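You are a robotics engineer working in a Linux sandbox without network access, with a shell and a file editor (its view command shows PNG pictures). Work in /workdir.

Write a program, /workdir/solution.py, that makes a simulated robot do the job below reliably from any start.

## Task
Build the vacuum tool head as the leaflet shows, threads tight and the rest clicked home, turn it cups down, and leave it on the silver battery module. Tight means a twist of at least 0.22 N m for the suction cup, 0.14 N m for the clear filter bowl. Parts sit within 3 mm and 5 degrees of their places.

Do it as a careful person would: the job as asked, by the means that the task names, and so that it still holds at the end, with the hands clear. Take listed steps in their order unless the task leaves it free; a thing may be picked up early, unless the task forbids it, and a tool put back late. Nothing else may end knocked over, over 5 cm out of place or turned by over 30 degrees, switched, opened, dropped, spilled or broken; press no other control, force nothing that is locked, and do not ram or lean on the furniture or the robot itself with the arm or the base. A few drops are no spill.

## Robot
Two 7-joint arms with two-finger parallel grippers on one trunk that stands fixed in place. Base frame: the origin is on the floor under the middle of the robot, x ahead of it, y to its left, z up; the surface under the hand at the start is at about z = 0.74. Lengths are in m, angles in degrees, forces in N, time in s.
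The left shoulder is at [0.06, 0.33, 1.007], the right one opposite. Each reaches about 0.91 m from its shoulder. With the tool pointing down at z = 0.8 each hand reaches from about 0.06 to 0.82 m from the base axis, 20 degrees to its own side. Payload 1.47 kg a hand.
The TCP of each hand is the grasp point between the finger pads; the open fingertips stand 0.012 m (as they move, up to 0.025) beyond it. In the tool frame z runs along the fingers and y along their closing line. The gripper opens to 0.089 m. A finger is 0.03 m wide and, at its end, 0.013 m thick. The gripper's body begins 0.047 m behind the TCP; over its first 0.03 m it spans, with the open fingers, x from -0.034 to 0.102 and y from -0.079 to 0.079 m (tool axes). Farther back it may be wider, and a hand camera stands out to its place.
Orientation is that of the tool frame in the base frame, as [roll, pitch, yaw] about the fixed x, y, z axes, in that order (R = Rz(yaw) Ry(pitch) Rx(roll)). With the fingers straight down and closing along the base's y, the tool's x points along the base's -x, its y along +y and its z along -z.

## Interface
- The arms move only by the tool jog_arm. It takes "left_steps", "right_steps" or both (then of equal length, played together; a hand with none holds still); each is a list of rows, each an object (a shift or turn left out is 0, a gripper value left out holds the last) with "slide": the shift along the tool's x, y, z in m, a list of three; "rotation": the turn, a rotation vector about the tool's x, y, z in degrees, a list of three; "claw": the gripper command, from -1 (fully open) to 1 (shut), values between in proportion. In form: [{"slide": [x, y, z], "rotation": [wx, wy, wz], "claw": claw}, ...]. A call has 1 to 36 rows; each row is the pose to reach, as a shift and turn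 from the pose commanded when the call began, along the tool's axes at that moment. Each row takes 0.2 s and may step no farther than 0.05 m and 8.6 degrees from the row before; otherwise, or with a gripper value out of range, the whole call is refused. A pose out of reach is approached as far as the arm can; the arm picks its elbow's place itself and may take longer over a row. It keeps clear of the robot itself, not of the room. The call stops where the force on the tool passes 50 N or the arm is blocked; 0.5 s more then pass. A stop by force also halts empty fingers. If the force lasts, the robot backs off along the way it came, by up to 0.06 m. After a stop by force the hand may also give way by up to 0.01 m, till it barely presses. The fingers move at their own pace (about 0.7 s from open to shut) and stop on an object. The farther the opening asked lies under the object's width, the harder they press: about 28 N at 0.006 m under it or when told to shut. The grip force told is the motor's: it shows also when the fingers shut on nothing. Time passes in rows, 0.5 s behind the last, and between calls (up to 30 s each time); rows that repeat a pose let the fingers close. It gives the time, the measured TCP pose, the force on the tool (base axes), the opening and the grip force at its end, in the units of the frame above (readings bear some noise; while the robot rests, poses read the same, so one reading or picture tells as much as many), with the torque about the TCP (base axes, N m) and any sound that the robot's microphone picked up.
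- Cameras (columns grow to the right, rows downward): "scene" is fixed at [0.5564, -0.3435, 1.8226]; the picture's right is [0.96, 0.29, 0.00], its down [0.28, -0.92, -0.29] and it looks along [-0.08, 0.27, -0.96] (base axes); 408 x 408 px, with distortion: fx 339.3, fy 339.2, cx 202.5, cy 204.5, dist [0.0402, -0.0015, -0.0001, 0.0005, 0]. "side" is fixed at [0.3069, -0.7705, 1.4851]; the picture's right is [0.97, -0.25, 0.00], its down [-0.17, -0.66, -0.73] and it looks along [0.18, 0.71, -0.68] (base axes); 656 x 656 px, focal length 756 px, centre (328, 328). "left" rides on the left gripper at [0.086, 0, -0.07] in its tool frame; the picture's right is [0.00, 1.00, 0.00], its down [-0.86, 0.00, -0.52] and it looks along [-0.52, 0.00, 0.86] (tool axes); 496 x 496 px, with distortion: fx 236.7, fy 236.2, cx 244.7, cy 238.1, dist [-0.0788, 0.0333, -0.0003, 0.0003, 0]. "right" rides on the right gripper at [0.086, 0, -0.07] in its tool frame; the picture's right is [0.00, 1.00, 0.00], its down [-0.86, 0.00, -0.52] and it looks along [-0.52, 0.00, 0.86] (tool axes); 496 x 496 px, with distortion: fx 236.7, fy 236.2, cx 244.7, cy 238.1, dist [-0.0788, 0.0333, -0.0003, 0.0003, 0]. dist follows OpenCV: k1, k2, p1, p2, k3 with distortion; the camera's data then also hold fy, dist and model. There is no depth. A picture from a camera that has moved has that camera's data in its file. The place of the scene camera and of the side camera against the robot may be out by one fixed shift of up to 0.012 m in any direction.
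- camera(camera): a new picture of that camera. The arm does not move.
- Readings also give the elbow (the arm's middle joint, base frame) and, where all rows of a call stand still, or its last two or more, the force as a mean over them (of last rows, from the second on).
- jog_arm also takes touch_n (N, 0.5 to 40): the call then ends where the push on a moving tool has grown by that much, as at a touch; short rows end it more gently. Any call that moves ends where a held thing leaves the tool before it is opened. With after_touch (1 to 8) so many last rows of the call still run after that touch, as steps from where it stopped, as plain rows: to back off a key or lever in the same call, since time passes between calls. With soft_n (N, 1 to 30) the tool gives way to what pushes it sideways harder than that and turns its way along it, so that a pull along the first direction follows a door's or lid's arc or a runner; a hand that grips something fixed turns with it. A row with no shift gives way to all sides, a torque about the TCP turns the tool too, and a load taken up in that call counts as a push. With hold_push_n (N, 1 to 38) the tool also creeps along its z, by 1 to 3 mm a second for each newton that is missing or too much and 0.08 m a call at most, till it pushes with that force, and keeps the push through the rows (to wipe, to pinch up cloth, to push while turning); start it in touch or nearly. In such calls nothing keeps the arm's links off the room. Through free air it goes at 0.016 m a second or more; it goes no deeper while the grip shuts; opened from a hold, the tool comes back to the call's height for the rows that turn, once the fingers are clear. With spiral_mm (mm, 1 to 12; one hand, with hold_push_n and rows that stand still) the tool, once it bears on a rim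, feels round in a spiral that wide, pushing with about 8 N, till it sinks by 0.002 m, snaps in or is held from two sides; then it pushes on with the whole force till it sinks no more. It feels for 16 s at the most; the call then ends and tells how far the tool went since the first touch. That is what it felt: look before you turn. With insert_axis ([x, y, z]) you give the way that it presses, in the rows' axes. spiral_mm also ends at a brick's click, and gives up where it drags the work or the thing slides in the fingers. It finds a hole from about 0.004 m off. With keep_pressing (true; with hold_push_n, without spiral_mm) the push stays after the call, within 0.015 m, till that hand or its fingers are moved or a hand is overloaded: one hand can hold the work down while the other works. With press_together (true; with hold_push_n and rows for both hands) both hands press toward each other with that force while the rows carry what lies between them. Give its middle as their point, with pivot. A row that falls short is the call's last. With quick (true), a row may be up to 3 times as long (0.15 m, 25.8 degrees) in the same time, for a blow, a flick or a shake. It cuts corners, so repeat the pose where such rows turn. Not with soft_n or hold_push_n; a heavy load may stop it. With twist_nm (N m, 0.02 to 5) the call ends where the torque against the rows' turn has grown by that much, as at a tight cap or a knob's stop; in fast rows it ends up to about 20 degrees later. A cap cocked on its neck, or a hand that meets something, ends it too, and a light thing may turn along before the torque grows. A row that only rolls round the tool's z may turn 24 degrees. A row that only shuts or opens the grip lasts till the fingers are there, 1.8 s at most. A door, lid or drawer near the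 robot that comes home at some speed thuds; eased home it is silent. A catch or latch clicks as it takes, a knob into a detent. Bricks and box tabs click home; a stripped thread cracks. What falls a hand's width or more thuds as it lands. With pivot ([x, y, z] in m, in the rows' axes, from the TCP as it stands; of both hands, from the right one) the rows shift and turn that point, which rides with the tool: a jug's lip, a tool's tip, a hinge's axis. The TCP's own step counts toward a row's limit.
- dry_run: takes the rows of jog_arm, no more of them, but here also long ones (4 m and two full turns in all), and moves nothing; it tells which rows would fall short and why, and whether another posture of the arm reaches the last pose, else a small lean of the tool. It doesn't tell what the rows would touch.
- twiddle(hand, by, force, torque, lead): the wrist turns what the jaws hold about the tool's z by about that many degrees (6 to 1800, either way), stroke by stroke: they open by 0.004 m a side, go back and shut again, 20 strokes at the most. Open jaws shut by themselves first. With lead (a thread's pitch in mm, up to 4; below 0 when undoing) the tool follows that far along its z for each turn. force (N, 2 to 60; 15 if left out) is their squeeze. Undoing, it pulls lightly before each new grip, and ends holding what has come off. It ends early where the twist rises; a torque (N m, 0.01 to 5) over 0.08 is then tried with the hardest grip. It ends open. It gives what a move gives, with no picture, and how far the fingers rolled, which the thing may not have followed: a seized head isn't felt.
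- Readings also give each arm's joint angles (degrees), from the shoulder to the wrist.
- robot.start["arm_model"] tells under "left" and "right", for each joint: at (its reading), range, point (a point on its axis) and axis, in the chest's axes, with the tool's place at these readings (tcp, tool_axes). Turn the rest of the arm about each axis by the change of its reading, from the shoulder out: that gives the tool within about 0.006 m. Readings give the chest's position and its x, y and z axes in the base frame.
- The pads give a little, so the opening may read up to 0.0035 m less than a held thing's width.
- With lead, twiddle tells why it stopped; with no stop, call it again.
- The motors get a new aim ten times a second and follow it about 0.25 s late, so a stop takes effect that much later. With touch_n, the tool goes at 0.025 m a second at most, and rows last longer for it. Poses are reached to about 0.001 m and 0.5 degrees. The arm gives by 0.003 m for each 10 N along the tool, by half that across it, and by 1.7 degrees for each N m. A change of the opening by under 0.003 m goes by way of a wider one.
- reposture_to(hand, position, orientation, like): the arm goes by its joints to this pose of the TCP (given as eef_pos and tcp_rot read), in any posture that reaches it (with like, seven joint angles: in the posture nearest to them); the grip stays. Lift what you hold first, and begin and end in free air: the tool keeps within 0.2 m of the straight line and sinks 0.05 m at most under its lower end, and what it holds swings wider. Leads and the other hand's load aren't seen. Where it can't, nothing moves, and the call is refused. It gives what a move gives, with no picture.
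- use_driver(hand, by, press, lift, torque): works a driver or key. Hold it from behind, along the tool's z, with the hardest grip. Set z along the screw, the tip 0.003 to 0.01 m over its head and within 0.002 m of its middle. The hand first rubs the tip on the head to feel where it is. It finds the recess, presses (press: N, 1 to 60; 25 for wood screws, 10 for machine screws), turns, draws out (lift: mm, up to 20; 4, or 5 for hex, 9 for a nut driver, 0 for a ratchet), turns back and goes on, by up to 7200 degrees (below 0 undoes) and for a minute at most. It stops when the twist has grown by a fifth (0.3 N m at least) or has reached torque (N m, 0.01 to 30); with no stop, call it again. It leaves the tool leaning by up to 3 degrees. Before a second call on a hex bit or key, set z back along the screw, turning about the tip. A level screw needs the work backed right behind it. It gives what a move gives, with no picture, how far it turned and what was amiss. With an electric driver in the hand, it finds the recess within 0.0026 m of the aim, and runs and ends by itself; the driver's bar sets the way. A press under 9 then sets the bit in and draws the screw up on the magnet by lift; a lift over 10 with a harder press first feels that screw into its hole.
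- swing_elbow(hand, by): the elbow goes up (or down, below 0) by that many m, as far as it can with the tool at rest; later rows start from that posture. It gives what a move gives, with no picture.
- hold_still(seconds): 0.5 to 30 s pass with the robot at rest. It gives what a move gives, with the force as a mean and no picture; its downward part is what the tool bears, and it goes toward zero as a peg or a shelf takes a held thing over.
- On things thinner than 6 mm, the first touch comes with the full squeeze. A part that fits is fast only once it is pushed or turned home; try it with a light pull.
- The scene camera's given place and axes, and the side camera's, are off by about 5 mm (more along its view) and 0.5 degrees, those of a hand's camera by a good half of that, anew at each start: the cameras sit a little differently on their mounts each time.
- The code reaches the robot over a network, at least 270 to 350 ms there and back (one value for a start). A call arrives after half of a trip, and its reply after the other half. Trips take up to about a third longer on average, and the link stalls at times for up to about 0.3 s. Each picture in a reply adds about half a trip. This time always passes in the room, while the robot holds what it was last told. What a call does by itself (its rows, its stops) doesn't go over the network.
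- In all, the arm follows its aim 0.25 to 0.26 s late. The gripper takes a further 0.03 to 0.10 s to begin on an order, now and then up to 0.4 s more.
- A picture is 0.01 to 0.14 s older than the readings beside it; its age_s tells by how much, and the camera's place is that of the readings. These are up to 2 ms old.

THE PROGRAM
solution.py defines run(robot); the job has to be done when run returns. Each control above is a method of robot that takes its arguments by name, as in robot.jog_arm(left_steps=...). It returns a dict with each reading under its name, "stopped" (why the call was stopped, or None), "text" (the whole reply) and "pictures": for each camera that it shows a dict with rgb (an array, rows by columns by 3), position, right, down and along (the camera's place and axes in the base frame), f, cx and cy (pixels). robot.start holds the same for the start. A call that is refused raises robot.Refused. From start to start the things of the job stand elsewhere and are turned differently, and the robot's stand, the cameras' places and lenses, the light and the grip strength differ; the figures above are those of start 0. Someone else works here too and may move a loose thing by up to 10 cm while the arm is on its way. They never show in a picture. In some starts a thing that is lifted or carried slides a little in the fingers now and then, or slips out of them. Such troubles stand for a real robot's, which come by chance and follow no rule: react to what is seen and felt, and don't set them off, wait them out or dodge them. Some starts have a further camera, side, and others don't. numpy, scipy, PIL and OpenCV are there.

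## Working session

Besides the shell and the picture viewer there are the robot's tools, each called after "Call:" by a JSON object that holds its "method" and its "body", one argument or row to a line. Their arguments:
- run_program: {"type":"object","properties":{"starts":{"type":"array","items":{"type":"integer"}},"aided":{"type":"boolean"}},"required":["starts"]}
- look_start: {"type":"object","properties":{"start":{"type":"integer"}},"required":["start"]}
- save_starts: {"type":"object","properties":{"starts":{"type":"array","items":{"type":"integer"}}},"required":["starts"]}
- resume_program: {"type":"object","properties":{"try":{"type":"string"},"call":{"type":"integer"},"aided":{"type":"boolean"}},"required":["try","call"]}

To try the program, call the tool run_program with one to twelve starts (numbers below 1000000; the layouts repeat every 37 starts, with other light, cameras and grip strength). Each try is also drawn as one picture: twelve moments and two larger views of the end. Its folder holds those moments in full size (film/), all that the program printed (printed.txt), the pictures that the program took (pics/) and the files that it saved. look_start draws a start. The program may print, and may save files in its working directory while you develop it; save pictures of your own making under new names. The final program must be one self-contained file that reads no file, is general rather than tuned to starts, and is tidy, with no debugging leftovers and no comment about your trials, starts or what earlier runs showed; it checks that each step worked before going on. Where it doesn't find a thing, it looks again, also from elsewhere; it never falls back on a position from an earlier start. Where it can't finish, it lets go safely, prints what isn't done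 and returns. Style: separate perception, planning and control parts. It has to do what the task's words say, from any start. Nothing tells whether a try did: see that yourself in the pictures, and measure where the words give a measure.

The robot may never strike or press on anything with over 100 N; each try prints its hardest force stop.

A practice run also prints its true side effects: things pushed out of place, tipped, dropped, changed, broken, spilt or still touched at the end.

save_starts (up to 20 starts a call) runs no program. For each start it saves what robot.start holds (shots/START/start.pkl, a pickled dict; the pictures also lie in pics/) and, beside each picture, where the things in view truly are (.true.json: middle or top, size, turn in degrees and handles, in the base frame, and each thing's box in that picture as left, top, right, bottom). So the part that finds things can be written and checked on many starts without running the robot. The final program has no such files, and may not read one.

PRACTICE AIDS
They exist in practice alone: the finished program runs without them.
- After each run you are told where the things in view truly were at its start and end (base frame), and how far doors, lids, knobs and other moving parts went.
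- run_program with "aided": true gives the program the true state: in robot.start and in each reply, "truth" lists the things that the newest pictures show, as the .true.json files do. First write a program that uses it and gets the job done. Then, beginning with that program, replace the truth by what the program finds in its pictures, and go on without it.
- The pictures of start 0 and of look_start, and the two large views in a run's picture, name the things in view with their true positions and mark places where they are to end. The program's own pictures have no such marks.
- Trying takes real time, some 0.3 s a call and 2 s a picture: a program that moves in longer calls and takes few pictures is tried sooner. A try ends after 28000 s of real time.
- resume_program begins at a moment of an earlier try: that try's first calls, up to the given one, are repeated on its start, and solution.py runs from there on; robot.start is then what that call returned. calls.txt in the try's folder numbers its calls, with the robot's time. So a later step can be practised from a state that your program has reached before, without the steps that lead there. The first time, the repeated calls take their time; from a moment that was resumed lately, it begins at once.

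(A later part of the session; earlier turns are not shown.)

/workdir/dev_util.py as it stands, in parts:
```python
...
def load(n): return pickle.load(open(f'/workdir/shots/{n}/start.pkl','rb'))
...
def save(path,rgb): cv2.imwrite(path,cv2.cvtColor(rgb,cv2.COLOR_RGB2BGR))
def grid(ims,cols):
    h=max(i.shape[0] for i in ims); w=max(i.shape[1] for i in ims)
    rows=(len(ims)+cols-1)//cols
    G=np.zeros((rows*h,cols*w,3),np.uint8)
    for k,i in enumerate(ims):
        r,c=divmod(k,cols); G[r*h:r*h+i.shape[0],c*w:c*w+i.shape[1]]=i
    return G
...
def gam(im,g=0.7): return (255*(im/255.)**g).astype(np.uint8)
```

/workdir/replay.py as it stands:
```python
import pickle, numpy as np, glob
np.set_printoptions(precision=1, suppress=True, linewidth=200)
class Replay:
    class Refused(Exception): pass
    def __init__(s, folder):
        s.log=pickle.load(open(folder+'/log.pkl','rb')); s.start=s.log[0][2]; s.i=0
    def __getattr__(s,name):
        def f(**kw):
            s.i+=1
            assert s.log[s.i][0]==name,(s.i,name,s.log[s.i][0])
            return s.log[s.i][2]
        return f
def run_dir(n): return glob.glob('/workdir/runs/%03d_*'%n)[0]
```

Call:
{"method": "run_program", "body": {
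  "starts": [0,2,6,9,10,13,17,20,29,33],
  "aided": true
}}

```text
start 0: the program ran to its end; ended at 1351 s after 631 calls; force stops 0; side effects: none; picture: runs/020_start0/film.png
truly, at the start (base frame, m): silver battery module top [0.56, -0.35, 0.837], turned -90.0 degrees; tool head frame middle [0.49, -0.02, 0.778], turned -90.0 degrees; red spacer middle [0.631, 0.162, 0.76], turned -143.0 degrees; red spacer middle [0.498, 0.241, 0.76], turned -104.0 degrees; red spacer middle [0.475, 0.125, 0.76], turned 179.0 degrees; red spacer middle [0.678, -0.097, 0.76], turned -131.0 degrees; white filter middle [0.623, -0.053, 0.752], turned 139.0 degrees; suction cup middle [0.437, 0.267, 0.758], turned -175.0 degrees; suction cup middle [0.579, 0.222, 0.758], turned -112.0 degrees; suction cup middle [0.67, 0.036, 0.758], turned -37.0 degrees; suction cup middle [0.469, 0.354, 0.758], turned -162.0 degrees; clear filter bowl middle [0.401, 0.088, 0.759], turned -24.0 degrees; yellow ejector middle [0.574, 0.307, 0.757], turned -49.0 degrees; black silencer middle [0.586, -0.153, 0.752], turned -110.0 degrees; orange tipped sensor middle [0.615, 0.114, 0.758], turned -66.0 degrees; orange tipped sensor middle [0.399, -0.004, 0.758], turned 128.0 degrees
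truly, at the end (base frame, m): silver battery module top [0.56, -0.35, 0.837], turned -90.0 degrees; tool head frame middle [0.559, -0.348, 0.902], turned 90.0 degrees; red spacer middle [0.525, -0.266, 0.893], turned -157.0 degrees; red spacer middle [0.594, -0.43, 0.893], turned 123.0 degrees; red spacer middle [0.526, -0.43, 0.893], turned 177.0 degrees; red spacer middle [0.593, -0.266, 0.893], turned 155.0 degrees; white filter middle [0.559, -0.375, 0.892], turned -129.0 degrees; suction cup middle [0.593, -0.266, 0.855], turned 79.0 degrees; suction cup middle [0.594, -0.43, 0.855], turned -2.0 degrees; suction cup middle [0.525, -0.267, 0.855], turned -75.0 degrees; suction cup middle [0.526, -0.431, 0.855], turned 80.0 degrees; clear filter bowl middle [0.559, -0.374, 0.894], turned -131.0 degrees; yellow ejector middle [0.559, -0.312, 0.895], turned 48.0 degrees; black silencer middle [0.559, -0.312, 0.874], turned 155.0 degrees; orange tipped sensor middle [0.596, -0.339, 0.895], turned 52.0 degrees; orange tipped sensor middle [0.522, -0.34, 0.895], turned -91.0 degrees
cpu 38

start 2: the program ran to its end; ended at 1580 s after 728 calls; force stops 0; side effects: none; picture: runs/020_start2/film.png
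truly, at the start (base frame, m): silver battery module top [0.51, -0.25, 0.837], turned -90.0 degrees; tool head frame middle [0.387, 0.023, 0.778], turned -92.0 degrees; red spacer middle [0.565, 0.133, 0.76], turned -139.0 degrees; red spacer middle [0.39, 0.445, 0.76], turned 61.0 degrees; red spacer middle [0.532, 0.296, 0.76], turned -21.0 degrees; red spacer middle [0.614, 0.158, 0.76], turned -161.0 degrees; white filter middle [0.493, 0.224, 0.752], turned 22.0 degrees; suction cup middle [0.388, 0.174, 0.758], turned -100.0 degrees; suction cup middle [0.488, 0.016, 0.758], turned -104.0 degrees; suction cup middle [0.415, 0.333, 0.758], turned 118.0 degrees; suction cup middle [0.62, 0.103, 0.758], turned 14.0 degrees; clear filter bowl middle [0.586, -0.065, 0.759], turned 62.0 degrees; yellow ejector middle [0.45, 0.243, 0.757], turned -153.0 degrees; black silencer middle [0.467, 0.154, 0.752], turned -158.0 degrees; orange tipped sensor middle [0.707, 0.346, 0.758], turned -66.0 degrees; orange tipped sensor middle [0.557, 0.067, 0.758], turned -146.0 degrees
truly, at the end (base frame, m): silver battery module top [0.51, -0.25, 0.837], turned -90.0 degrees; tool head frame middle [0.51, -0.248, 0.902], turned 89.0 degrees; red spacer middle [0.476, -0.33, 0.893], turned 144.0 degrees; red spacer middle [0.545, -0.167, 0.893], turned 8.0 degrees; red spacer middle [0.543, -0.33, 0.893], turned 47.0 degrees; red spacer middle [0.477, -0.166, 0.893], turned -172.0 degrees; white filter middle [0.51, -0.275, 0.892], turned 14.0 degrees; suction cup middle [0.545, -0.167, 0.855], turned 109.0 degrees; suction cup middle [0.475, -0.33, 0.855], turned -23.0 degrees; suction cup middle [0.543, -0.331, 0.855], turned 138.0 degrees; suction cup middle [0.477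, -0.166, 0.855], turned -109.0 degrees; clear filter bowl middle [0.509, -0.274, 0.894], turned -99.0 degrees; yellow ejector middle [0.51, -0.212, 0.895], turned 146.0 degrees; black silencer middle [0.51, -0.212, 0.874], turned -139.0 degrees; orange tipped sensor middle [0.547, -0.24, 0.895], turned 76.0 degrees; orange tipped sensor middle [0.473, -0.239, 0.895], turned 163.0 degrees
Trying again, as the suction cup does not go in.
Trying again, as the suction cup does not go in.
cpu 56

start 6: the program ran to its end; ended at 1493 s after 661 calls; force stops 0; side effects: none; picture: runs/020_start6/film.png
truly, at the start (base frame, m): silver battery module top [0.56, -0.2, 0.837], turned -90.0 degrees; tool head frame middle [0.567, 0.117, 0.778], turned -139.0 degrees; red spacer middle [0.706, 0.468, 0.76], turned 120.0 degrees; red spacer middle [0.78, 0.398, 0.76], turned 35.0 degrees; red spacer middle [0.516, 0.304, 0.76], turned 160.0 degrees; red spacer middle [0.395, 0.415, 0.76], turned 153.0 degrees; white filter middle [0.769, 0.058, 0.752], turned 12.0 degrees; suction cup middle [0.52, 0.38, 0.758], turned 124.0 degrees; suction cup middle [0.435, 0.344, 0.758], turned 112.0 degrees; suction cup middle [0.561, 0.529, 0.758], turned -7.0 degrees; suction cup middle [0.598, 0.403, 0.758], turned 124.0 degrees; clear filter bowl middle [0.448, 0.438, 0.759], turned -175.0 degrees; yellow ejector middle [0.729, 0.071, 0.757], turned 10.0 degrees; black silencer middle [0.556, 0.311, 0.752], turned 10.0 degrees; orange tipped sensor middle [0.703, -0.019, 0.758], turned -43.0 degrees; orange tipped sensor middle [0.767, 0.222, 0.758], turned 111.0 degrees
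truly, at the end (base frame, m): silver battery module top [0.56, -0.2, 0.837], turned -90.0 degrees; tool head frame middle [0.56, -0.201, 0.902], turned 88.0 degrees; red spacer middle [0.592, -0.284, 0.893], turned -143.0 degrees; red spacer middle [0.598, -0.12, 0.893], turned -32.0 degrees; red spacer middle [0.524, -0.282, 0.893], turned 158.0 degrees; red spacer middle [0.529, -0.118, 0.893], turned -162.0 degrees; white filter middle [0.559, -0.228, 0.892], turned -59.0 degrees; suction cup middle [0.591, -0.285, 0.855], turned 75.0 degrees; suction cup middle [0.523, -0.282, 0.855], turned 83.0 degrees; suction cup middle [0.597, -0.121, 0.855], turned -124.0 degrees; suction cup middle [0.529, -0.118, 0.855], turned 88.0 degrees; clear filter bowl middle [0.559, -0.227, 0.894], turned 2.0 degrees; yellow ejector middle [0.562, -0.165, 0.895], turned -40.0 degrees; black silencer middle [0.562, -0.165, 0.874], turned -37.0 degrees; orange tipped sensor middle [0.524, -0.191, 0.895], turned 5.0 degrees; orange tipped sensor middle [0.598, -0.194, 0.895], turned -156.0 degrees
cpu 36

start 9: the program crashed; ended at 530 s after 207 calls; force stops 0; side effects: none; picture: runs/020_start9/film.png
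truly, at the start (base frame, m): silver battery module top [0.61, -0.4, 0.837], turned -90.0 degrees; tool head frame middle [0.55, -0.101, 0.778], turned 71.0 degrees; red spacer middle [0.439, 0.079, 0.76], turned -166.0 degrees; red spacer middle [0.526, 0.151, 0.76], turned -53.0 degrees; red spacer middle [0.5, 0.097, 0.76], turned -100.0 degrees; red spacer middle [0.761, -0.063, 0.76], turned 18.0 degrees; white filter middle [0.625, 0.148, 0.752], turned 144.0 degrees; suction cup middle [0.674, 0.064, 0.758], turned 133.0 degrees; suction cup middle [0.724, 0.202, 0.758], turned -25.0 degrees; suction cup middle [0.746, -0.227, 0.758], turned -78.0 degrees; suction cup middle [0.631, 0.25, 0.758], turned -41.0 degrees; clear filter bowl middle [0.697, -0.087, 0.759], turned 94.0 degrees; yellow ejector middle [0.779, 0.0, 0.757], turned -77.0 degrees; black silencer middle [0.828, 0.072, 0.752], turned -160.0 degrees; orange tipped sensor middle [0.658, -0.003, 0.758], turned 154.0 degrees; orange tipped sensor middle [0.689, -0.194, 0.758], turned 56.0 degrees
truly, at the end (base frame, m): silver battery module top [0.61, -0.4, 0.837], turned -90.0 degrees; tool head frame middle [0.555, -0.103, 0.778], turned 70.0 degrees; red spacer middle [0.439, 0.079, 0.76], turned -166.0 degrees; red spacer middle [0.526, 0.151, 0.76], turned -53.0 degrees; red spacer middle [0.5, 0.097, 0.76], turned -100.0 degrees; red spacer middle [0.761, -0.063, 0.76], turned 18.0 degrees; white filter middle [0.546, -0.127, 0.786], turned 134.0 degrees; suction cup middle [0.674, 0.064, 0.758], turned 133.0 degrees; suction cup middle [0.724, 0.202, 0.758], turned -25.0 degrees; suction cup middle [0.746, -0.227, 0.758], turned -78.0 degrees; suction cup middle [0.631, 0.25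, 0.758], turned -41.0 degrees; clear filter bowl middle [0.546, -0.127, 0.786], turned -107.0 degrees; yellow ejector middle [0.708, -0.092, 0.749], turned -66.0 degrees; black silencer middle [0.828, 0.072, 0.752], turned -160.0 degrees; orange tipped sensor middle [0.658, -0.003, 0.758], turned 154.0 degrees; orange tipped sensor middle [0.689, -0.194, 0.758], turned 56.0 degrees
Trying again, as the white filter does not go in.
Trying again, as the right hand did not get there: stopped in row 6 (right hand): the held thing left the tool; the commanded pose is now the measured one.
Trying again, as no yellow ejector can be reached.
Trying again, as no yellow ejector can be reached.
cpu 89
Traceback (most recent call last):
  File "solution.py", line 1599, in attempt
    return step(*arguments)
  File "solution.py", line 1444, in fit_part
    self.fetch(seat)
    ~~~~~~~~~~^^^^^^
  File "solution.py", line 1355, in fetch
    raise Setback(f"no {kind.name} can be reached")
<run_path>.Setback: no yellow ejector can be reached

The above exception was the direct cause of the following exception:

Traceback (most recent call last):
  File "solution.py", line 1660, in run
    try: _main(p)
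         ~~~~~^^^
  File "solution.py", line 1628, in experiment
    j=Job(robot); j.survey(); j.build(); tr(robot,'')
                              ~~~~~~~^^
  File "solution.py", line 1613, in build
    self.attempt(step, seat)
    ~~~~~~~~~~~~^^^^^^^^^^^^
  File "solution.py", line 1602, in attempt
    raise Trouble(str(setback)) from setback
<run_path>.Trouble: no yellow ejector can be reached

start 10: the program crashed; ended at 1291 s after 629 calls; force stops 0; side effects: none; picture: runs/020_start10/film.png
truly, at the start (base frame, m): silver battery module top [0.46, -0.35, 0.837], turned -90.0 degrees; tool head frame middle [0.353, -0.09, 0.778], turned 100.0 degrees; red spacer middle [0.561, 0.103, 0.76], turned -137.0 degrees; red spacer middle [0.678, 0.212, 0.76], turned 137.0 degrees; red spacer middle [0.368, 0.116, 0.76], turned 81.0 degrees; red spacer middle [0.568, -0.032, 0.76], turned 92.0 degrees; white filter middle [0.554, 0.228, 0.752], turned 128.0 degrees; suction cup middle [0.42, 0.179, 0.758], turned -12.0 degrees; suction cup middle [0.625, 0.039, 0.758], turned -137.0 degrees; suction cup middle [0.634, -0.045, 0.758], turned -22.0 degrees; suction cup middle [0.459, 0.333, 0.758], turned 81.0 degrees; clear filter bowl middle [0.316, 0.068, 0.759], turned -67.0 degrees; yellow ejector middle [0.574, 0.166, 0.757], turned -150.0 degrees; black silencer middle [0.49, 0.087, 0.752], turned -27.0 degrees; orange tipped sensor middle [0.613, 0.134, 0.758], turned 177.0 degrees; orange tipped sensor middle [0.59, -0.255, 0.758], turned -112.0 degrees
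truly, at the end (base frame, m): silver battery module top [0.46, -0.35, 0.837], turned -90.0 degrees; tool head frame middle [0.355, -0.093, 0.778], turned 99.0 degrees; red spacer middle [0.375, -0.007, 0.787], turned -133.0 degrees; red spacer middle [0.308, -0.018, 0.787], turned 92.0 degrees; red spacer middle [0.402, -0.168, 0.787], turned 91.0 degrees; red spacer middle [0.335, -0.179, 0.787], turned 90.0 degrees; white filter middle [0.359, -0.118, 0.786], turned 87.0 degrees; suction cup middle [0.402, -0.168, 0.825], turned -44.0 degrees; suction cup middle [0.375, -0.007, 0.83], turned -157.0 degrees; suction cup middle [0.334, -0.179, 0.825], turned 61.0 degrees; suction cup middle [0.308, -0.018, 0.829], turned 22.0 degrees; clear filter bowl middle [0.359, -0.119, 0.786], turned 79.0 degrees; yellow ejector middle [0.349, -0.057, 0.785], turned -128.0 degrees; black silencer middle [0.349, -0.057, 0.805], turned -53.0 degrees; orange tipped sensor middle [0.39, -0.078, 0.785], turned 154.0 degrees; orange tipped sensor middle [0.317, -0.09, 0.785], turned -68.0 degrees
Trying again, as the suction cup does not go in.
Trying again, as the right hand did not get there: it fell short.
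Trying again, as the right hand did not get there: it fell short.
Trying again, as the right hand did not get there: it fell short.
cpu 46
Traceback (most recent call last):
  File "solution.py", line 1599, in attempt
    return step(*arguments)
  File "solution.py", line 1519, in tighten
    (self.tighten_held if seat.kind is CUP else self.tighten_alone)(seat)
    ~~~~~~~~~~~~~~~~~~~~~~~~~~~~~~~~~~~~~~~~~~~~~~~~~~~~~~~~~~~~~~~^^^^^^
  File "solution.py", line 1508, in tighten_held
    self.close_on(holder, plan.anchor, plan.hold.yaw, plan.hold.tilt, PICK_PLAY)
    ~~~~~~~~~~~~~^^^^^^^^^^^^^^^^^^^^^^^^^^^^^^^^^^^^^^^^^^^^^^^^^^^^^^^^^^^^^^^
  File "solution.py", line 1454, in close_on
    hand.travel(grasp.shifted(UP * max(HOVER, BENCH_Z + 0.135 - grasp.p[2])), part.kind.width + play)
    ~~~~~~~~~~~^^^^^^^^^^^^^^^^^^^^^^^^^^^^^^^^^^^^^^^^^^^^^^^^^^^^^^^^^^^^^^^^^^^^^^^^^^^^^^^^^^^^^^
  File "solution.py", line 1069, in travel
    raise Setback(f"the {self.name} hand did not get there: {stopped or 'it fell short'}")
<run_path>.Setback: the right hand did not get there: it fell short

The above exception was the direct cause of the following exception:

Traceback (most recent call last):
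  File "solution.py", line 1660, in run
    try: _main(p)
         ~~~~~^^^
  File "solution.py", line 1628, in experiment
    j=Job(robot); j.survey(); j.build(); tr(robot,'')
                              ~~~~~~~^^
  File "solution.py", line 1613, in build
    self.attempt(step, seat)
    ~~~~~~~~~~~~^^^^^^^^^^^^
  File "solution.py", line 1602, in attempt
    raise Trouble(str(setback)) from setback
<run_path>.Trouble: the right hand did not get there: it fell short

start 13: the program crashed; ended at 430 s after 167 calls; force stops 0; side effects: none; picture: runs/020_start13/film.png
truly, at the start (base frame, m): silver battery module top [0.46, -0.3, 0.837], turned -90.0 degrees; tool head frame middle [0.386, -0.004, 0.778], turned 100.0 degrees; red spacer middle [0.647, 0.196, 0.76], turned 120.0 degrees; red spacer middle [0.349, 0.283, 0.76], turned -10.0 degrees; red spacer middle [0.565, 0.084, 0.76], turned -18.0 degrees; red spacer middle [0.364, 0.33, 0.76], turned -79.0 degrees; white filter middle [0.447, 0.219, 0.752], turned 111.0 degrees; suction cup middle [0.526, 0.283, 0.758], turned 131.0 degrees; suction cup middle [0.39, 0.187, 0.758], turned 48.0 degrees; suction cup middle [0.667, 0.04, 0.758], turned -173.0 degrees; suction cup middle [0.514, 0.062, 0.758], turned 93.0 degrees; clear filter bowl middle [0.611, 0.387, 0.759], turned 95.0 degrees; yellow ejector middle [0.468, 0.148, 0.757], turned 72.0 degrees; black silencer middle [0.517, 0.114, 0.752], turned 145.0 degrees; orange tipped sensor middle [0.575, -0.04, 0.758], turned -162.0 degrees; orange tipped sensor middle [0.307, 0.148, 0.758], turned -19.0 degrees
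truly, at the end (base frame, m): silver battery module top [0.46, -0.3, 0.837], turned -90.0 degrees; tool head frame middle [0.386, -0.005, 0.778], turned 100.0 degrees; red spacer middle [0.647, 0.196, 0.76], turned 120.0 degrees; red spacer middle [0.349, 0.283, 0.76], turned -10.0 degrees; red spacer middle [0.565, 0.084, 0.76], turned -18.0 degrees; red spacer middle [0.364, 0.33, 0.76], turned -79.0 degrees; white filter middle [0.504, -0.024, 0.752], turned 112.0 degrees; suction cup middle [0.526, 0.283, 0.758], turned 131.0 degrees; suction cup middle [0.39, 0.187, 0.758], turned 48.0 degrees; suction cup middle [0.667, 0.04, 0.758], turned -173.0 degrees; suction cup middle [0.514, 0.062, 0.758], turned 93.0 degrees; clear filter bowl middle [0.611, 0.387, 0.759], turned 95.0 degrees; yellow ejector middle [0.468, 0.148, 0.757], turned 72.0 degrees; black silencer middle [0.517, 0.114, 0.752], turned 145.0 degrees; orange tipped sensor middle [0.575, -0.04, 0.758], turned -162.0 degrees; orange tipped sensor middle [0.307, 0.148, 0.758], turned -19.0 degrees
Trying again, as the white filter does not go in.
Trying again, as the white filter does not go in.
Trying again, as the white filter does not go in.
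cpu 89
Traceback (most recent call last):
  File "solution.py", line 1599, in attempt
    return step(*arguments)
  File "solution.py", line 1444, in fit_part
    self.fetch(seat)
    ~~~~~~~~~~^^^^^^
  File "solution.py", line 1362, in fetch
    self.take(*direct[0])
    ~~~~~~~~~^^^^^^^^^^^^
  File "solution.py", line 1294, in take
    raise Setback(f"the {kind.name} is not where it was")
<run_path>.Setback: the white filter is not where it was

The above exception was the direct cause of the following exception:

Traceback (most recent call last):
  File "solution.py", line 1660, in run
    try: _main(p)
         ~~~~~^^^
  File "solution.py", line 1628, in experiment
    j=Job(robot); j.survey(); j.build(); tr(robot,'')
                              ~~~~~~~^^
  File "solution.py", line 1613, in build
    self.attempt(step, seat)
    ~~~~~~~~~~~~^^^^^^^^^^^^
  File "solution.py", line 1602, in attempt
    raise Trouble(str(setback)) from setback
<run_path>.Trouble: the white filter is not where it was

start 17: the program crashed; ended at 348 s after 130 calls; force stops 0; side effects: th filter is still touched; picture: runs/020_start17/film.png
truly, at the start (base frame, m): silver battery module top [0.61, -0.4, 0.837], turned -90.0 degrees; tool head frame middle [0.52, -0.109, 0.778], turned -100.0 degrees; red spacer middle [0.679, 0.182, 0.76], turned -11.0 degrees; red spacer middle [0.64, -0.018, 0.76], turned 75.0 degrees; red spacer middle [0.557, 0.115, 0.76], turned 161.0 degrees; red spacer middle [0.708, 0.0, 0.76], turned 38.0 degrees; white filter middle [0.479, 0.18, 0.752], turned -57.0 degrees; suction cup middle [0.746, 0.221, 0.758], turned -146.0 degrees; suction cup middle [0.834, 0.084, 0.758], turned -138.0 degrees; suction cup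 middle [0.678, -0.138, 0.758], turned 77.0 degrees; suction cup middle [0.752, -0.087, 0.758], turned 74.0 degrees; clear filter bowl middle [0.563, 0.164, 0.759], turned 16.0 degrees; yellow ejector middle [0.698, 0.13, 0.757], turned 143.0 degrees; black silencer middle [0.444, 0.038, 0.752], turned 37.0 degrees; orange tipped sensor middle [0.631, 0.131, 0.758], turned -2.0 degrees; orange tipped sensor middle [0.551, 0.035, 0.758], turned 18.0 degrees
truly, at the end (base frame, m): silver battery module top [0.61, -0.4, 0.837], turned -90.0 degrees; tool head frame middle [0.52, -0.109, 0.778], turned -100.0 degrees; red spacer middle [0.679, 0.182, 0.76], turned -11.0 degrees; red spacer middle [0.64, -0.018, 0.76], turned 75.0 degrees; red spacer middle [0.557, 0.115, 0.76], turned 161.0 degrees; red spacer middle [0.708, 0.0, 0.76], turned 38.0 degrees; white filter middle [0.526, -0.085, 0.799], turned -101.0 degrees; suction cup middle [0.746, 0.221, 0.758], turned -146.0 degrees; suction cup middle [0.834, 0.084, 0.758], turned -138.0 degrees; suction cup middle [0.678, -0.138, 0.758], turned 77.0 degrees; suction cup middle [0.752, -0.087, 0.758], turned 74.0 degrees; clear filter bowl middle [0.563, 0.164, 0.759], turned 16.0 degrees; yellow ejector middle [0.698, 0.13, 0.757], turned 143.0 degrees; black silencer middle [0.444, 0.038, 0.752], turned 37.0 degrees; orange tipped sensor middle [0.631, 0.131, 0.758], turned -2.0 degrees; orange tipped sensor middle [0.551, 0.035, 0.758], turned 18.0 degrees
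Trying again, as the white filter is not where it was.
Trying again, as the white filter does not go in.
Trying again, as no white filter can be reached.
cpu 78
Traceback (most recent call last):
  File "solution.py", line 1599, in attempt
    return step(*arguments)
  File "solution.py", line 1445, in fit_part
    self.place(seat)
    ~~~~~~~~~~^^^^^^
  File "solution.py", line 1433, in place
    self.lower_into(seat, way.yaw)
    ~~~~~~~~~~~~~~~^^^^^^^^^^^^^^^
  File "solution.py", line 1386, in lower_into
    raise Setback(f"the {seat.kind.name} does not go in")
<run_path>.Setback: the white filter does not go in

The above exception was the direct cause of the following exception:

Traceback (most recent call last):
  File "solution.py", line 1660, in run
    try: _main(p)
         ~~~~~^^^
  File "solution.py", line 1628, in experiment
    j=Job(robot); j.survey(); j.build(); tr(robot,'')
                              ~~~~~~~^^
  File "solution.py", line 1613, in build
    self.attempt(step, seat)
    ~~~~~~~~~~~~^^^^^^^^^^^^
  File "solution.py", line 1602, in attempt
    raise Trouble(str(setback)) from setback
<run_path>.Trouble: the white filter does not go in

start 20: the program crashed; ended at 977 s after 418 calls; force stops 0; side effects: none; picture: runs/020_start20/film.png
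truly, at the start (base frame, m): silver battery module top [0.61, -0.25, 0.837], turned -90.0 degrees; tool head frame middle [0.599, 0.051, 0.778], turned -1.0 degrees; red spacer middle [0.491, 0.214, 0.76], turned 4.0 degrees; red spacer middle [0.674, 0.367, 0.76], turned 7.0 degrees; red spacer middle [0.467, 0.298, 0.76], turned -17.0 degrees; red spacer middle [0.774, 0.417, 0.76], turned -172.0 degrees; white filter middle [0.528, 0.362, 0.752], turned -75.0 degrees; suction cup middle [0.754, 0.071, 0.758], turned 162.0 degrees; suction cup middle [0.669, 0.159, 0.758], turned 142.0 degrees; suction cup middle [0.726, 0.241, 0.758], turned -6.0 degrees; suction cup middle [0.595, 0.402, 0.758], turned -68.0 degrees; clear filter bowl middle [0.614, 0.275, 0.759], turned 65.0 degrees; yellow ejector middle [0.795, -0.067, 0.757], turned 158.0 degrees; black silencer middle [0.739, 0.348, 0.752], turned 77.0 degrees; orange tipped sensor middle [0.74, -0.102, 0.758], turned 52.0 degrees; orange tipped sensor middle [0.807, 0.009, 0.758], turned -85.0 degrees
truly, at the end (base frame, m): silver battery module top [0.61, -0.25, 0.837], turned -90.0 degrees; tool head frame middle [0.599, 0.043, 0.778], turned -1.0 degrees; red spacer middle [0.516, 0.011, 0.787], turned -15.0 degrees; red spacer middle [0.674, 0.367, 0.76], turned 7.0 degrees; red spacer middle [0.519, 0.08, 0.787], turned -41.0 degrees; red spacer middle [0.774, 0.417, 0.76], turned -172.0 degrees; white filter middle [0.573, 0.044, 0.786], turned -111.0 degrees; suction cup middle [0.754, 0.071, 0.758], turned 162.0 degrees; suction cup middle [0.669, 0.159, 0.758], turned 142.0 degrees; suction cup middle [0.726, 0.241, 0.758], turned -6.0 degrees; suction cup middle [0.595, 0.402, 0.758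], turned -68.0 degrees; clear filter bowl middle [0.573, 0.044, 0.786], turned -159.0 degrees; yellow ejector middle [0.635, 0.043, 0.785], turned 71.0 degrees; black silencer middle [0.635, 0.043, 0.805], turned 48.0 degrees; orange tipped sensor middle [0.609, 0.08, 0.785], turned 100.0 degrees; orange tipped sensor middle [0.608, 0.006, 0.785], turned -112.0 degrees
Trying again, as the yellow ejector does not go in.
Trying again, as the yellow ejector does not go in.
Trying again, as the red spacer is not where it was.
Trying again, as the red spacer is not where it was.
Trying again, as the red spacer is not where it was.
cpu 84
Traceback (most recent call last):
  File "solution.py", line 1599, in attempt
    return step(*arguments)
  File "solution.py", line 1444, in fit_part
    self.fetch(seat)
    ~~~~~~~~~~^^^^^^
  File "solution.py", line 1357, in fetch
    self.take(part, way)
    ~~~~~~~~~^^^^^^^^^^^
  File "solution.py", line 1294, in take
    raise Setback(f"the {kind.name} is not where it was")
<run_path>.Setback: the red spacer is not where it was

The above exception was the direct cause of the following exception:

Traceback (most recent call last):
  File "solution.py", line 1660, in run
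    try: _main(p)
         ~~~~~^^^
  File "solution.py", line 1628, in experiment
    j=Job(robot); j.survey(); j.build(); tr(robot,'')
                              ~~~~~~~^^
  File "solution.py", line 1613, in build
    self.attempt(step, seat)
    ~~~~~~~~~~~~^^^^^^^^^^^^
  File "solution.py", line 1602, in attempt
    raise Trouble(str(setback)) from setback
<run_path>.Trouble: the red spacer is not where it was

start 29: the program ran to its end; ended at 1456 s after 643 calls; force stops 0; side effects: none; picture: runs/020_start29/film.png
truly, at the start (base frame, m): silver battery module top [0.56, -0.3, 0.837], turned -90.0 degrees; tool head frame middle [0.466, 0.049, 0.778], turned 0.0 degrees; red spacer middle [0.455, -0.086, 0.76], turned 7.0 degrees; red spacer middle [0.73, 0.287, 0.76], turned 37.0 degrees; red spacer middle [0.73, 0.113, 0.76], turned -8.0 degrees; red spacer middle [0.671, 0.203, 0.76], turned -33.0 degrees; white filter middle [0.583, -0.047, 0.752], turned 71.0 degrees; suction cup middle [0.611, 0.239, 0.758], turned -76.0 degrees; suction cup middle [0.422, 0.341, 0.758], turned -18.0 degrees; suction cup middle [0.453, 0.147, 0.758], turned -88.0 degrees; suction cup middle [0.758, -0.104, 0.758], turned -107.0 degrees; clear filter bowl middle [0.769, 0.017, 0.759], turned 42.0 degrees; yellow ejector middle [0.628, 0.068, 0.757], turned 55.0 degrees; black silencer middle [0.539, -0.062, 0.752], turned 48.0 degrees; orange tipped sensor middle [0.642, -0.08, 0.758], turned -80.0 degrees; orange tipped sensor middle [0.605, 0.167, 0.758], turned -23.0 degrees
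truly, at the end (base frame, m): silver battery module top [0.56, -0.3, 0.837], turned -90.0 degrees; tool head frame middle [0.562, -0.3, 0.902], turned 87.0 degrees; red spacer middle [0.591, -0.384, 0.893], turned 97.0 degrees; red spacer middle [0.532, -0.216, 0.893], turned 79.0 degrees; red spacer middle [0.601, -0.22, 0.893], turned 93.0 degrees; red spacer middle [0.523, -0.38, 0.893], turned 151.0 degrees; white filter middle [0.56, -0.326, 0.892], turned 48.0 degrees; suction cup middle [0.523, -0.379, 0.855], turned 80.0 degrees; suction cup middle [0.532, -0.216, 0.855], turned 6.0 degrees; suction cup middle [0.591, -0.383, 0.855], turned 89.0 degrees; suction cup middle [0.6, -0.22, 0.855], turned 26.0 degrees; clear filter bowl middle [0.56, -0.325, 0.894], turned -107.0 degrees; yellow ejector middle [0.564, -0.264, 0.895], turned 100.0 degrees; black silencer middle [0.564, -0.264, 0.874], turned 42.0 degrees; orange tipped sensor middle [0.599, -0.293, 0.895], turned 114.0 degrees; orange tipped sensor middle [0.525, -0.288, 0.895], turned -179.0 degrees
Trying again, as the red spacer is not where it was.
cpu 48

start 33: the program crashed; ended at 993 s after 456 calls; force stops 0; side effects: th cup0 is still touched; picture: runs/020_start33/film.png
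truly, at the start (base frame, m): silver battery module top [0.61, -0.2, 0.837], turned -90.0 degrees; tool head frame middle [0.558, 0.14, 0.778], turned -98.0 degrees; red spacer middle [0.525, 0.338, 0.76], turned -149.0 degrees; red spacer middle [0.483, 0.308, 0.76], turned -162.0 degrees; red spacer middle [0.621, -0.005, 0.76], turned -118.0 degrees; red spacer middle [0.696, 0.117, 0.76], turned -42.0 degrees; white filter middle [0.457, 0.06, 0.752], turned 111.0 degrees; suction cup middle [0.63, 0.336, 0.758], turned 152.0 degrees; suction cup middle [0.699, 0.02, 0.758], turned 78.0 degrees; suction cup middle [0.828, 0.089, 0.758], turned -97.0 degrees; suction cup middle [0.473, 0.45, 0.758], turned 0.0 degrees; clear filter bowl middle [0.606, 0.467, 0.759], turned 168.0 degrees; yellow ejector middle [0.736, -0.057, 0.757], turned 70.0 degrees; black silencer middle [0.56, 0.444, 0.752], turned 78.0 degrees; orange tipped sensor middle [0.699, 0.19, 0.758], turned -2.0 degrees; orange tipped sensor middle [0.836, 0.164, 0.758], turned 174.0 degrees
truly, at the end (base frame, m): silver battery module top [0.61, -0.2, 0.837], turned -90.0 degrees; tool head frame middle [0.558, 0.14, 0.778], turned -98.0 degrees; red spacer middle [0.512, 0.064, 0.787], turned -150.0 degrees; red spacer middle [0.603, 0.217, 0.787], turned -159.0 degrees; red spacer middle [0.58, 0.055, 0.787], turned 125.0 degrees; red spacer middle [0.535, 0.227, 0.787], turned -37.0 degrees; white filter middle [0.561, 0.165, 0.786], turned 127.0 degrees; suction cup middle [0.534, 0.227, 0.834], turned -58.0 degrees; suction cup middle [0.699, 0.02, 0.758], turned 78.0 degrees; suction cup middle [0.828, 0.089, 0.758], turned -97.0 degrees; suction cup middle [0.473, 0.45, 0.758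], turned 0.0 degrees; clear filter bowl middle [0.561, 0.166, 0.786], turned -85.0 degrees; yellow ejector middle [0.552, 0.105, 0.785], turned 25.0 degrees; black silencer middle [0.552, 0.105, 0.805], turned 41.0 degrees; orange tipped sensor middle [0.52, 0.137, 0.785], turned 10.0 degrees; orange tipped sensor middle [0.593, 0.126, 0.785], turned 166.0 degrees
Trying again, as the left hand was stopped on its way up: stopped in row 9 (left hand): the held thing left the tool; the commanded pose is now the measured one.
Trying again, as the suction cup does not go in.
Trying again, as the suction cup does not go in.
Trying again, as the suction cup does not go in.
cpu 51
Traceback (most recent call last):
  File "solution.py", line 1599, in attempt
    return step(*arguments)
  File "solution.py", line 1445, in fit_part
    self.place(seat)
    ~~~~~~~~~~^^^^^^
  File "solution.py", line 1427, in place
    seat.height = self.start_thread(seat)
                  ~~~~~~~~~~~~~~~~~^^^^^^
  File "solution.py", line 1413, in start_thread
    self.lower_into(seat, heading(poses[0].p - hand.shoulder) + arc[0])
    ~~~~~~~~~~~~~~~^^^^^^^^^^^^^^^^^^^^^^^^^^^^^^^^^^^^^^^^^^^^^^^^^^^^
  File "solution.py", line 1386, in lower_into
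    raise Setback(f"the {seat.kind.name} does not go in")
<run_path>.Setback: the suction cup does not go in

The above exception was the direct cause of the following exception:

Traceback (most recent call last):
  File "solution.py", line 1660, in run
    try: _main(p)
         ~~~~~^^^
  File "solution.py", line 1628, in experiment
    j=Job(robot); j.survey(); j.build(); tr(robot,'')
                              ~~~~~~~^^
  File "solution.py", line 1613, in build
    self.attempt(step, seat)
    ~~~~~~~~~~~~^^^^^^^^^^^^
  File "solution.py", line 1602, in attempt
    raise Trouble(str(setback)) from setback
<run_path>.Trouble: the suction cup does not go in
```

```bash
cd /workdir
for s in 13 17; do echo == $s; grep '#' runs/020_start$s/trace.txt | grep -v found | cut -c1-130 | head -48; done
```

```text
== 13
   # calibrated right [ 0.91  1.2  -0.83] [385.51  -4.98 740.  ] 100.31534048130223 0.9189422726631165
   # calibrated left [3.09 0.38 4.06] [384.76  -4.75 740.  ] 100.33735090023109 0.9331488013267517
   # TAKE white filter left [445.95 218.08 740.  ] yaw -16 tilt 0 cost 0.30
   # seen [0.06 0.21] 0.68
   # in hand [ 0.14 -0.   -0.29] tilt 1.0 0.91 58
   # frame [-0.01  0.02  0.  ] 0.87 445
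   # rests at 46.1 of 34.0   
   # in hand [ 0.12  0.   -0.26] tilt 1.1 0.91 58
   # frame [ 0.21 -0.14 -0.01] 0.86 445
   # rests at 46.1 of 34.0   
   # in hand [ 0.18 -0.01 -0.33] tilt 1.0 0.92 58
   # frame [-0.23 -0.21 -0.04] 0.86 444
   # rests at 46.1 of 34.0   
   # SETBACK the white filter does not go in
   # module None y-90.0 tNone None frame [0.386, -0.005, 0.778] y100.0 t0 [0.74, 0.816] spacer [0.647, 0.196, 0.76] y120.0 t0 [0.7
   # SET DOWN [500. -20. 740.] -38.50672473558329
   # TAKE white filter left [495.47 -23.03 740.  ] yaw -39 tilt 0 cost 0.33
   # seen [0.41 1.95] 0.49
   # in hand [ 0.37 -0.06  1.36] tilt 0.1 0.61 61
   # frame [-0.91  0.28  0.05] 0.88 420
   # rests at 48.0 of 34.0   
   # in hand [-0.2  -0.12  3.55] tilt -0.3 0.67 63
   # frame [ 0.36 -0.04 -0.06] 0.86 444
   # rests at 44.6 of 34.0   
   # in hand [ 0.12 -0.03 -1.87] tilt -0.3 0.63 62
   # frame [-0.25 -0.09 -0.  ] 0.87 447
   # rests at 46.4 of 34.0   
   # SETBACK the white filter does not go in
   # module None y-90.0 tNone None frame [0.386, -0.005, 0.778] y100.0 t0 [0.74, 0.816] spacer [0.647, 0.196, 0.76] y120.0 t0 [0.7
   # SET DOWN [500. -20. 740.] -38.50688349375899
   # TAKE white filter left [500.57 -18.41 740.  ] yaw -38 tilt 0 cost 0.33
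   # seen [-2.01  0.94] 0.59
   # in hand [-0.38 -0.24  6.96] tilt 1.0 0.70 68
   # frame [-0.5   0.21  0.04] 0.85 418
   # rests at 40.9 of 34.0   
   # in hand [-0.19 -0.    0.09] tilt 0.6 0.71 68
   # frame [-0.11 -0.02 -0.07] 0.86 451
   # rests at 40.8 of 34.0   
   # in hand [-0.09  0.    0.06] tilt 0.6 0.67 68
   # frame [ 0.08  0.25 -0.02] 0.87 449
   # rests at 40.9 of 34.0   
   # SETBACK the white filter does not go in
   # module None y-90.0 tNone None frame [0.386, -0.005, 0.778] y100.0 t0 [0.74, 0.816] spacer [0.647, 0.196, 0.76] y120.0 t0 [0.7
   # SET DOWN [500. -20. 740.] -38.46190821862925
   # TAKE white filter left [499.58 -26.94 740.  ] yaw -39 tilt 0 cost 0.33
   # seen [-0.88  0.83] 0.38
== 17
   # calibrated right [ 0.28  0.96 -2.83] [ 520.09 -108.61  740.  ] -100.12957448698153 0.9079515337944031
   # calibrated left [2.64 2.35 4.95] [ 521.03 -109.34  740.  ] -100.23903745869252 0.9289124011993408
   # TAKE white filter left [479.43 179.5  740.  ] yaw -20 tilt 0 cost 0.35
   # seen [0. 0.] 0.00
   # SETBACK the white filter is not where it was
   # module None y-90.0 tNone None frame [0.52, -0.109, 0.778] y-100.0 t0 [0.74, 0.816] spacer [0.679, 0.182, 0.76] y-11.0 t0 [0.7
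   # TAKE white filter left [505.42 124.17 740.  ] yaw -25 tilt 0 cost 0.32
   # seen [-1.06 -1.76] 0.58
   # in hand [-0.63 -0.04  6.06] tilt 0.4 0.72 64
   # frame [-0.44 -0.42  0.26] 0.84 561
   # rests at 41.5 of 34.0   
   # in hand [-0.11  0.   -0.18] tilt 1.1 0.68 64
   # frame [ 0.25 -0.3  -0.05] 0.85 574
   # rests at 41.6 of 34.0   
   # in hand [-0.35 -0.05  0.2 ] tilt 0.6 0.63 64
   # frame [ 0.25  0.44 -0.02] 0.87 576
   # rests at 41.6 of 34.0   
   # SETBACK the white filter does not go in
   # module None y-90.0 tNone None frame [0.52, -0.109, 0.778] y-100.0 t0 [0.74, 0.816] spacer [0.679, 0.182, 0.76] y-11.0 t0 [0.7
   # SET DOWN [620.  60. 740.] -25.689061169009893
   # SETBACK no white filter can be reached
   # module None y-90.0 tNone None frame [0.52, -0.109, 0.778] y-100.0 t0 [0.74, 0.816] spacer [0.679, 0.182, 0.76] y-11.0 t0 [0.7
   # TAKE white filter left [625.7   58.04 740.  ] yaw -26 tilt 0 cost 0.32
   # seen [-0.75  0.27] 0.68
   # in hand [-0.32  0.11 -0.85] tilt 1.1 0.94 61
   # frame [-0.24 -0.32  0.19] 0.83 575
   # rests at 45.9 of 34.0   
   # in hand [-0.36  0.12 -0.82] tilt 1.1 0.94 61
   # frame [ 0.47 -0.07 -0.07] 0.87 574
   # rests at 46.0 of 34.0   
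   # in hand [-0.34  0.11 -0.82] tilt 1.1 0.95 61
   # frame [ 0.06 -0.21 -0.06] 0.84 577
   # rests at 46.5 of 34.0   
```

```bash
cd /workdir && grep -v '#' runs/020_start13/trace.txt | sed -n '34,62p' | cut -c1-165; echo; cat t_pics.py; grep -h -B12 'rests at' runs/020_start{0,2,6,9,10,20,29,33}/trace.txt | grep 'rests' | awk '{print $4,$6,$7}' | sort -k2,2 -k1,1n | awk '{a[$2]=a[$2]" "$1} END{for(k in a) print k":"a[k]}'
```

```text
34 l camera place>lower_into>look 
35 l jog_arm place>lower_into>settle {'touch_n': 5} t=89 p[389.9 -29.3 822.1] r[179.9, 0.3, -47.6] F[ 0.4 -0.2 -0.7] T[-0.02, -0.01, -0.02] o17.9 g27  
36 l jog_arm place>lower_into>settle {'touch_n': 5} t=90 p[389.8 -30.4 823.4] r[179.9, 0.3, -47.6] F[ 0.5 -0.1 -0.5] T[0.03, -0.02, -0.04] o17.9 g27  
37 l jog_arm place>lower_into>settle {'touch_n': 5} t=92 p[389.7 -29.9 823. ] r[179.8, -0.1, -47.6] F[ 0.1 -0.8  0.8] T[0.01, 0.02, 0.0] o17.9 g27  
38 l jog_arm lower_into>feel_to>move {'touch_n': 3} t=94 p[389.6 -29.4 816.8] r[179.8, -0.1, -47.6] F[ 0.  -0.1  0.4] T[-0.01, -0.03, 0.02] o17.9 g27  stopped in row
39 l jog_arm lower_into>feel_to>move {'touch_n': 3} t=95 p[389.7 -29.5 816.9] r[179.8, -0.1, -47.6] F[-0.2 -0.1 -0.6] T[0.0, 0.01, -0.01] o17.9 g27  stopped in row 2
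40 l jog_arm travel>rise>move  t=97 p[388.9 -30.  909.7] r[179.8, -0.1, -47.6] F[-0.5  0.7 -0.9] T[0.02, 0.02, -0.01] o17.9 g27  
41 l jog_arm place>lower_into>travel  t=98 p[389.  -30.  909.4] r[179.8, -0.1, -47.6] F[-0.5  0.5 -0.4] T[0.02, -0.01, -0.02] o17.9 g27  
42 l jog_arm lower_into>travel>move {'touch_n': 6} t=102 p[388.8 -29.5 836.5] r[179.7, 0.1, -47.6] F[-0.1  0.  -0.3] T[-0.02, -0.01, -0.01] o17.9 g27  
43 l camera place>lower_into>look 
44 l jog_arm place>lower_into>settle {'touch_n': 5} t=104 p[389.3 -29.5 823.1] r[179.7, 0.0, -47.6] F[-0.8 -0.6  0. ] T[-0.01, -0.01, -0.01] o17.9 g27  
45 l jog_arm place>lower_into>settle {'touch_n': 5} t=106 p[389.4 -29.5 823.3] r[179.8, 0.0, -47.6] F[0.  0.  0.6] T[-0.01, -0.01, 0.0] o17.9 g27  
46 l jog_arm place>lower_into>settle {'touch_n': 5} t=107 p[389.8 -30.5 822.8] r[179.8, 0.0, -47.6] F[ 0.7  0.2 -0.6] T[0.02, -0.01, -0.01] o17.9 g26  
47 l jog_arm lower_into>feel_to>move {'touch_n': 3} t=109 p[390.1 -30.2 816.9] r[179.8, 0.1, -47.6] F[ 0.3 -0.2  0.5] T[0.0, 0.05, 0.06] o17.9 g27  stopped in row 5 
48 l jog_arm lower_into>feel_to>move {'touch_n': 3} t=110 p[390.1 -30.3 816.9] r[179.8, 0.0, -47.6] F[ 0.7  0.2 -0.9] T[0.02, -0.01, 0.02] o17.9 g27  stopped in row 
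49 l jog_arm travel>rise>move  t=112 p[389.9 -30.8 911. ] r[179.8, 0.0, -47.6] F[-0.6 -0.5 -0.5] T[0.02, -0.02, 0.01] o17.9 g27  
50 l jog_arm place>lower_into>travel  t=113 p[389.9 -30.7 910.7] r[179.8, 0.0, -47.6] F[-1.1 -0.2  0.4] T[-0.02, -0.02, -0.01] o17.9 g27  
51 l jog_arm lower_into>travel>move {'touch_n': 6} t=117 p[388.5 -30.1 835.5] r[179.8, 0.2, -47.7] F[0.2 0.5 0. ] T[-0.01, 0.02, -0.01] o17.9 g27  
52 l camera place>lower_into>look 
53 l jog_arm place>lower_into>settle {'touch_n': 5} t=120 p[389.2 -30.3 822.6] r[179.8, 0.2, -47.7] F[-0.2  0.2 -0.4] T[0.01, 0.01, 0.03] o17.9 g27  
54 l jog_arm lower_into>feel_to>move {'touch_n': 3} t=122 p[389.  -30.5 817.1] r[179.8, 0.2, -47.7] F[-0.7 -0.6  0.5] T[-0.02, -0.03, -0.02] o17.9 g27  stopped in ro
55 l jog_arm lower_into>feel_to>move {'touch_n': 3} t=123 p[389.3 -30.4 816.9] r[179.8, 0.2, -47.7] F[-0.3 -0.8  0.8] T[0.02, -0.01, -0.02] o17.9 g26  stopped in row
56 l jog_arm travel>rise>move  t=125 p[389.3 -30.2 910. ] r[179.8, 0.2, -47.7] F[ 0.3 -0.4  1.5] T[-0.01, -0.03, 0.02] o17.9 g26  
57 l jog_arm recover>set_down>travel  t=127 p[498.1 -20.4 910.2] r[179.9, 0.3, -38.7] F[-1.2 -1.   0. ] T[0.01, -0.08, 0.0] o17.9 g27  
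58 l jog_arm set_down>travel>move {'touch_n': 6} t=132 p[500.4 -18.9 820.4] r[179.8, 0.3, -38.7] F[-0.8 -0.1 -0.3] T[0.01, 0.02, 0.0] o17.9 g27  
59 l jog_arm set_down>feel_to>move {'touch_n': 3} t=135 p[499.7 -19.  770.8] r[179.8, 0.3, -38.7] F[ 0.1 -0.1  1.1] T[0.01, 0.0, 0.02] o17.9 g27  stopped in row 14 (
60 l jog_arm set_down>release>set_opening  t=136 p[499.8 -19.  770.8] r[179.8, 0.3, -38.2] F[-0.   0.   0.5] T[0.01, 0.02, 0.0] o30.0 g0  
61 l jog_arm release>rise>move  t=139 p[499.6 -19.4 910.5] r[179.8, 0.2, -38.3] F[-0.7 -0.5 -0.2] T[0.01, -0.02, 0.0] o30.0 g0  
62 l jog_arm wide_views>park>travel  t=144 p[ 329.1  480.4 1048.2] r[179.7, -0.2, 30.1] F[ 0.3 -0.3  0.7] T[-0.01, -0.08, -0.05] o30.0 g0  

import pickle,sys
from dev_util import *
from replay import run_dir
# usage: run n1 n2 ...  (call numbers) ; crops around the fingers
L=[x for x in pickle.load(open(run_dir(int(sys.argv[1]))+'/log.pkl','rb')) if x[0]!='dry_run']
full='full' in sys.argv
ims=[]
for n in [a for a in sys.argv[2:] if a.isdigit()]:
    im=list(L[int(n)][2]['pictures'].values())[0]['rgb']
    im=im.copy() if full else cv2.resize(im[130:370,125:365],None,fx=2,fy=2,interpolation=cv2.INTER_CUBIC)
    im=gam(im,0.8); cv2.putText(im,n,(5,20),0,.7,(255,255,0),2); ims.append(im)
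save('v/a.png',grid(ims,min(3,len(ims))))
72.0: 71.6 71.7 71.8 71.9 71.9 71.9 71.9 71.9 71.9 72.0 72.0 72.1 72.1 72.1 73.0 73.8 74.2 74.2 74.2 74.3 74.9 74.9 75.0 75.0 75.1 75.1 75.1 75.1 75.2 75.4 75.7 75.7 75.8 75.8 75.8 75.8 75.8 75.9 75.9 76.0 76.0 76.0 76.2
31.6: 31.5 31.6 31.7 32.7 33.2 33.3 33.8 33.9
53.0: 52.5 53.1 53.1 53.2 53.4 53.5 53.5 59.8
34.0: 34.0 34.0 34.0 34.0 34.0 34.1 34.1 34.2 44.9 45.0 45.8 46.0 46.2 46.4 46.5 46.5 46.9
27.0: 26.9 26.9 26.9 26.9 26.9 27.0 27.0 27.0 27.0 27.0 27.0 27.0 27.0 27.0 27.1 27.1 27.1 27.1 27.1 27.1 27.1 27.1 27.1 27.1 27.2 27.2 27.2 27.2 27.2 27.2 27.3 27.3 27.4 27.4 27.8 27.9 28.1 28.2 28.3 28.3 28.3 28.7 28.7 28.9 28.9 29.3 29.7 33.3 35.7 35.9 36.4 36.6 36.7 36.9 37.0 37.1 37.1 37.1 37.2 37.3 38.0 74.2
```

```bash
cd /workdir && cat > t_pics.py <<'E'
import pickle,sys
from dev_util import *
# usage: RUN START n1 n2 ... [full]  (call numbers) ; crops around the fingers
L=[x for x in pickle.load(open('runs/%03d_start%s/log.pkl'%(int(sys.argv[1]),sys.argv[2]),'rb')) if x[0]!='dry_run']
full='full' in sys.argv
ims=[]
for n in [a for a in sys.argv[3:] if a.isdigit()]:
    im=list(L[int(n)][2]['pictures'].values())[0]['rgb']
    im=im.copy() if full else cv2.resize(im[150:350,145:345],None,fx=2,fy=2,interpolation=cv2.INTER_CUBIC)
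    im=gam(im,0.8); cv2.putText(im,n,(5,20),0,.7,(255,255,0),2); ims.append(im)
save('v/a.png',grid(ims,min(3 if full else 4,len(ims))))
E
grep -E 'camera' runs/020_start13/trace.txt | grep -E 'take|lower' | cut -c1-60 | tr '\n' ';'; grep found runs/020_start13/trace.txt | grep filter;  grep found runs/020_start17/trace.txt | grep filter
```

```text
28 l camera fetch>take>look ;34 l camera place>lower_into>look ;43 l camera place>lower_into>look ;52 l camera place>lower_into>look ;76 l camera fetch>take>look ;82 l camera place>lower_into>look ;89 l camera place>lower_into>look ;96 l camera place>lower_into>look ;121 l camera fetch>take>look ;127 l camera place>lower_into>look ;134 l camera place>lower_into>look ;141 l camera place>lower_into>look ;167 l camera fetch>take>look ;   # found clear filter bowl [610.32 386.17 759.  ] 0.99 [0. 0. 1.]
   # found white filter [445.95 218.08 752.  ] 0.86 [0. 0. 1.]
   # found clear filter bowl [610.67 386.37 759.  ] 0.97 [0. 0. 1.]
   # found white filter [495.47 -23.03 752.  ] 0.67 [0. 0. 1.]
   # found clear filter bowl [610.67 386.35 759.  ] 0.96 [0. 0. 1.]
   # found white filter [500.57 -18.41 752.  ] 0.68 [0. 0. 1.]
   # found clear filter bowl [610.45 386.42 759.  ] 0.97 [0. 0. 1.]
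   # found white filter [499.58 -26.94 752.  ] 0.70 [0. 0. 1.]
   # found clear filter bowl [562.74 164.01 759.  ] 0.97 [0. 0. 1.]
   # found white filter [479.43 179.5  752.  ] 0.89 [0. 0. 1.]
   # found clear filter bowl [563.17 164.44 759.  ] 0.95 [0. 0. 1.]
   # found white filter [505.42 124.17 752.  ] 0.80 [0. 0. 1.]
   # found clear filter bowl [563.78 164.06 759.  ] 0.95 [0. 0. 1.]
   # found white filter [403.99  65.05 749.2 ] 0.66 [0.1  0.99 0.  ]
   # found clear filter bowl [563.78 164.19 759.  ] 0.95 [0. 0. 1.]
   # found white filter [625.7   58.04 752.  ] 0.79 [0. 0. 1.]
```

```bash
cd /workdir && python3 t_pics.py 20 13 28 34 76 82 121 127 141 167
```

```text
(no output)
```

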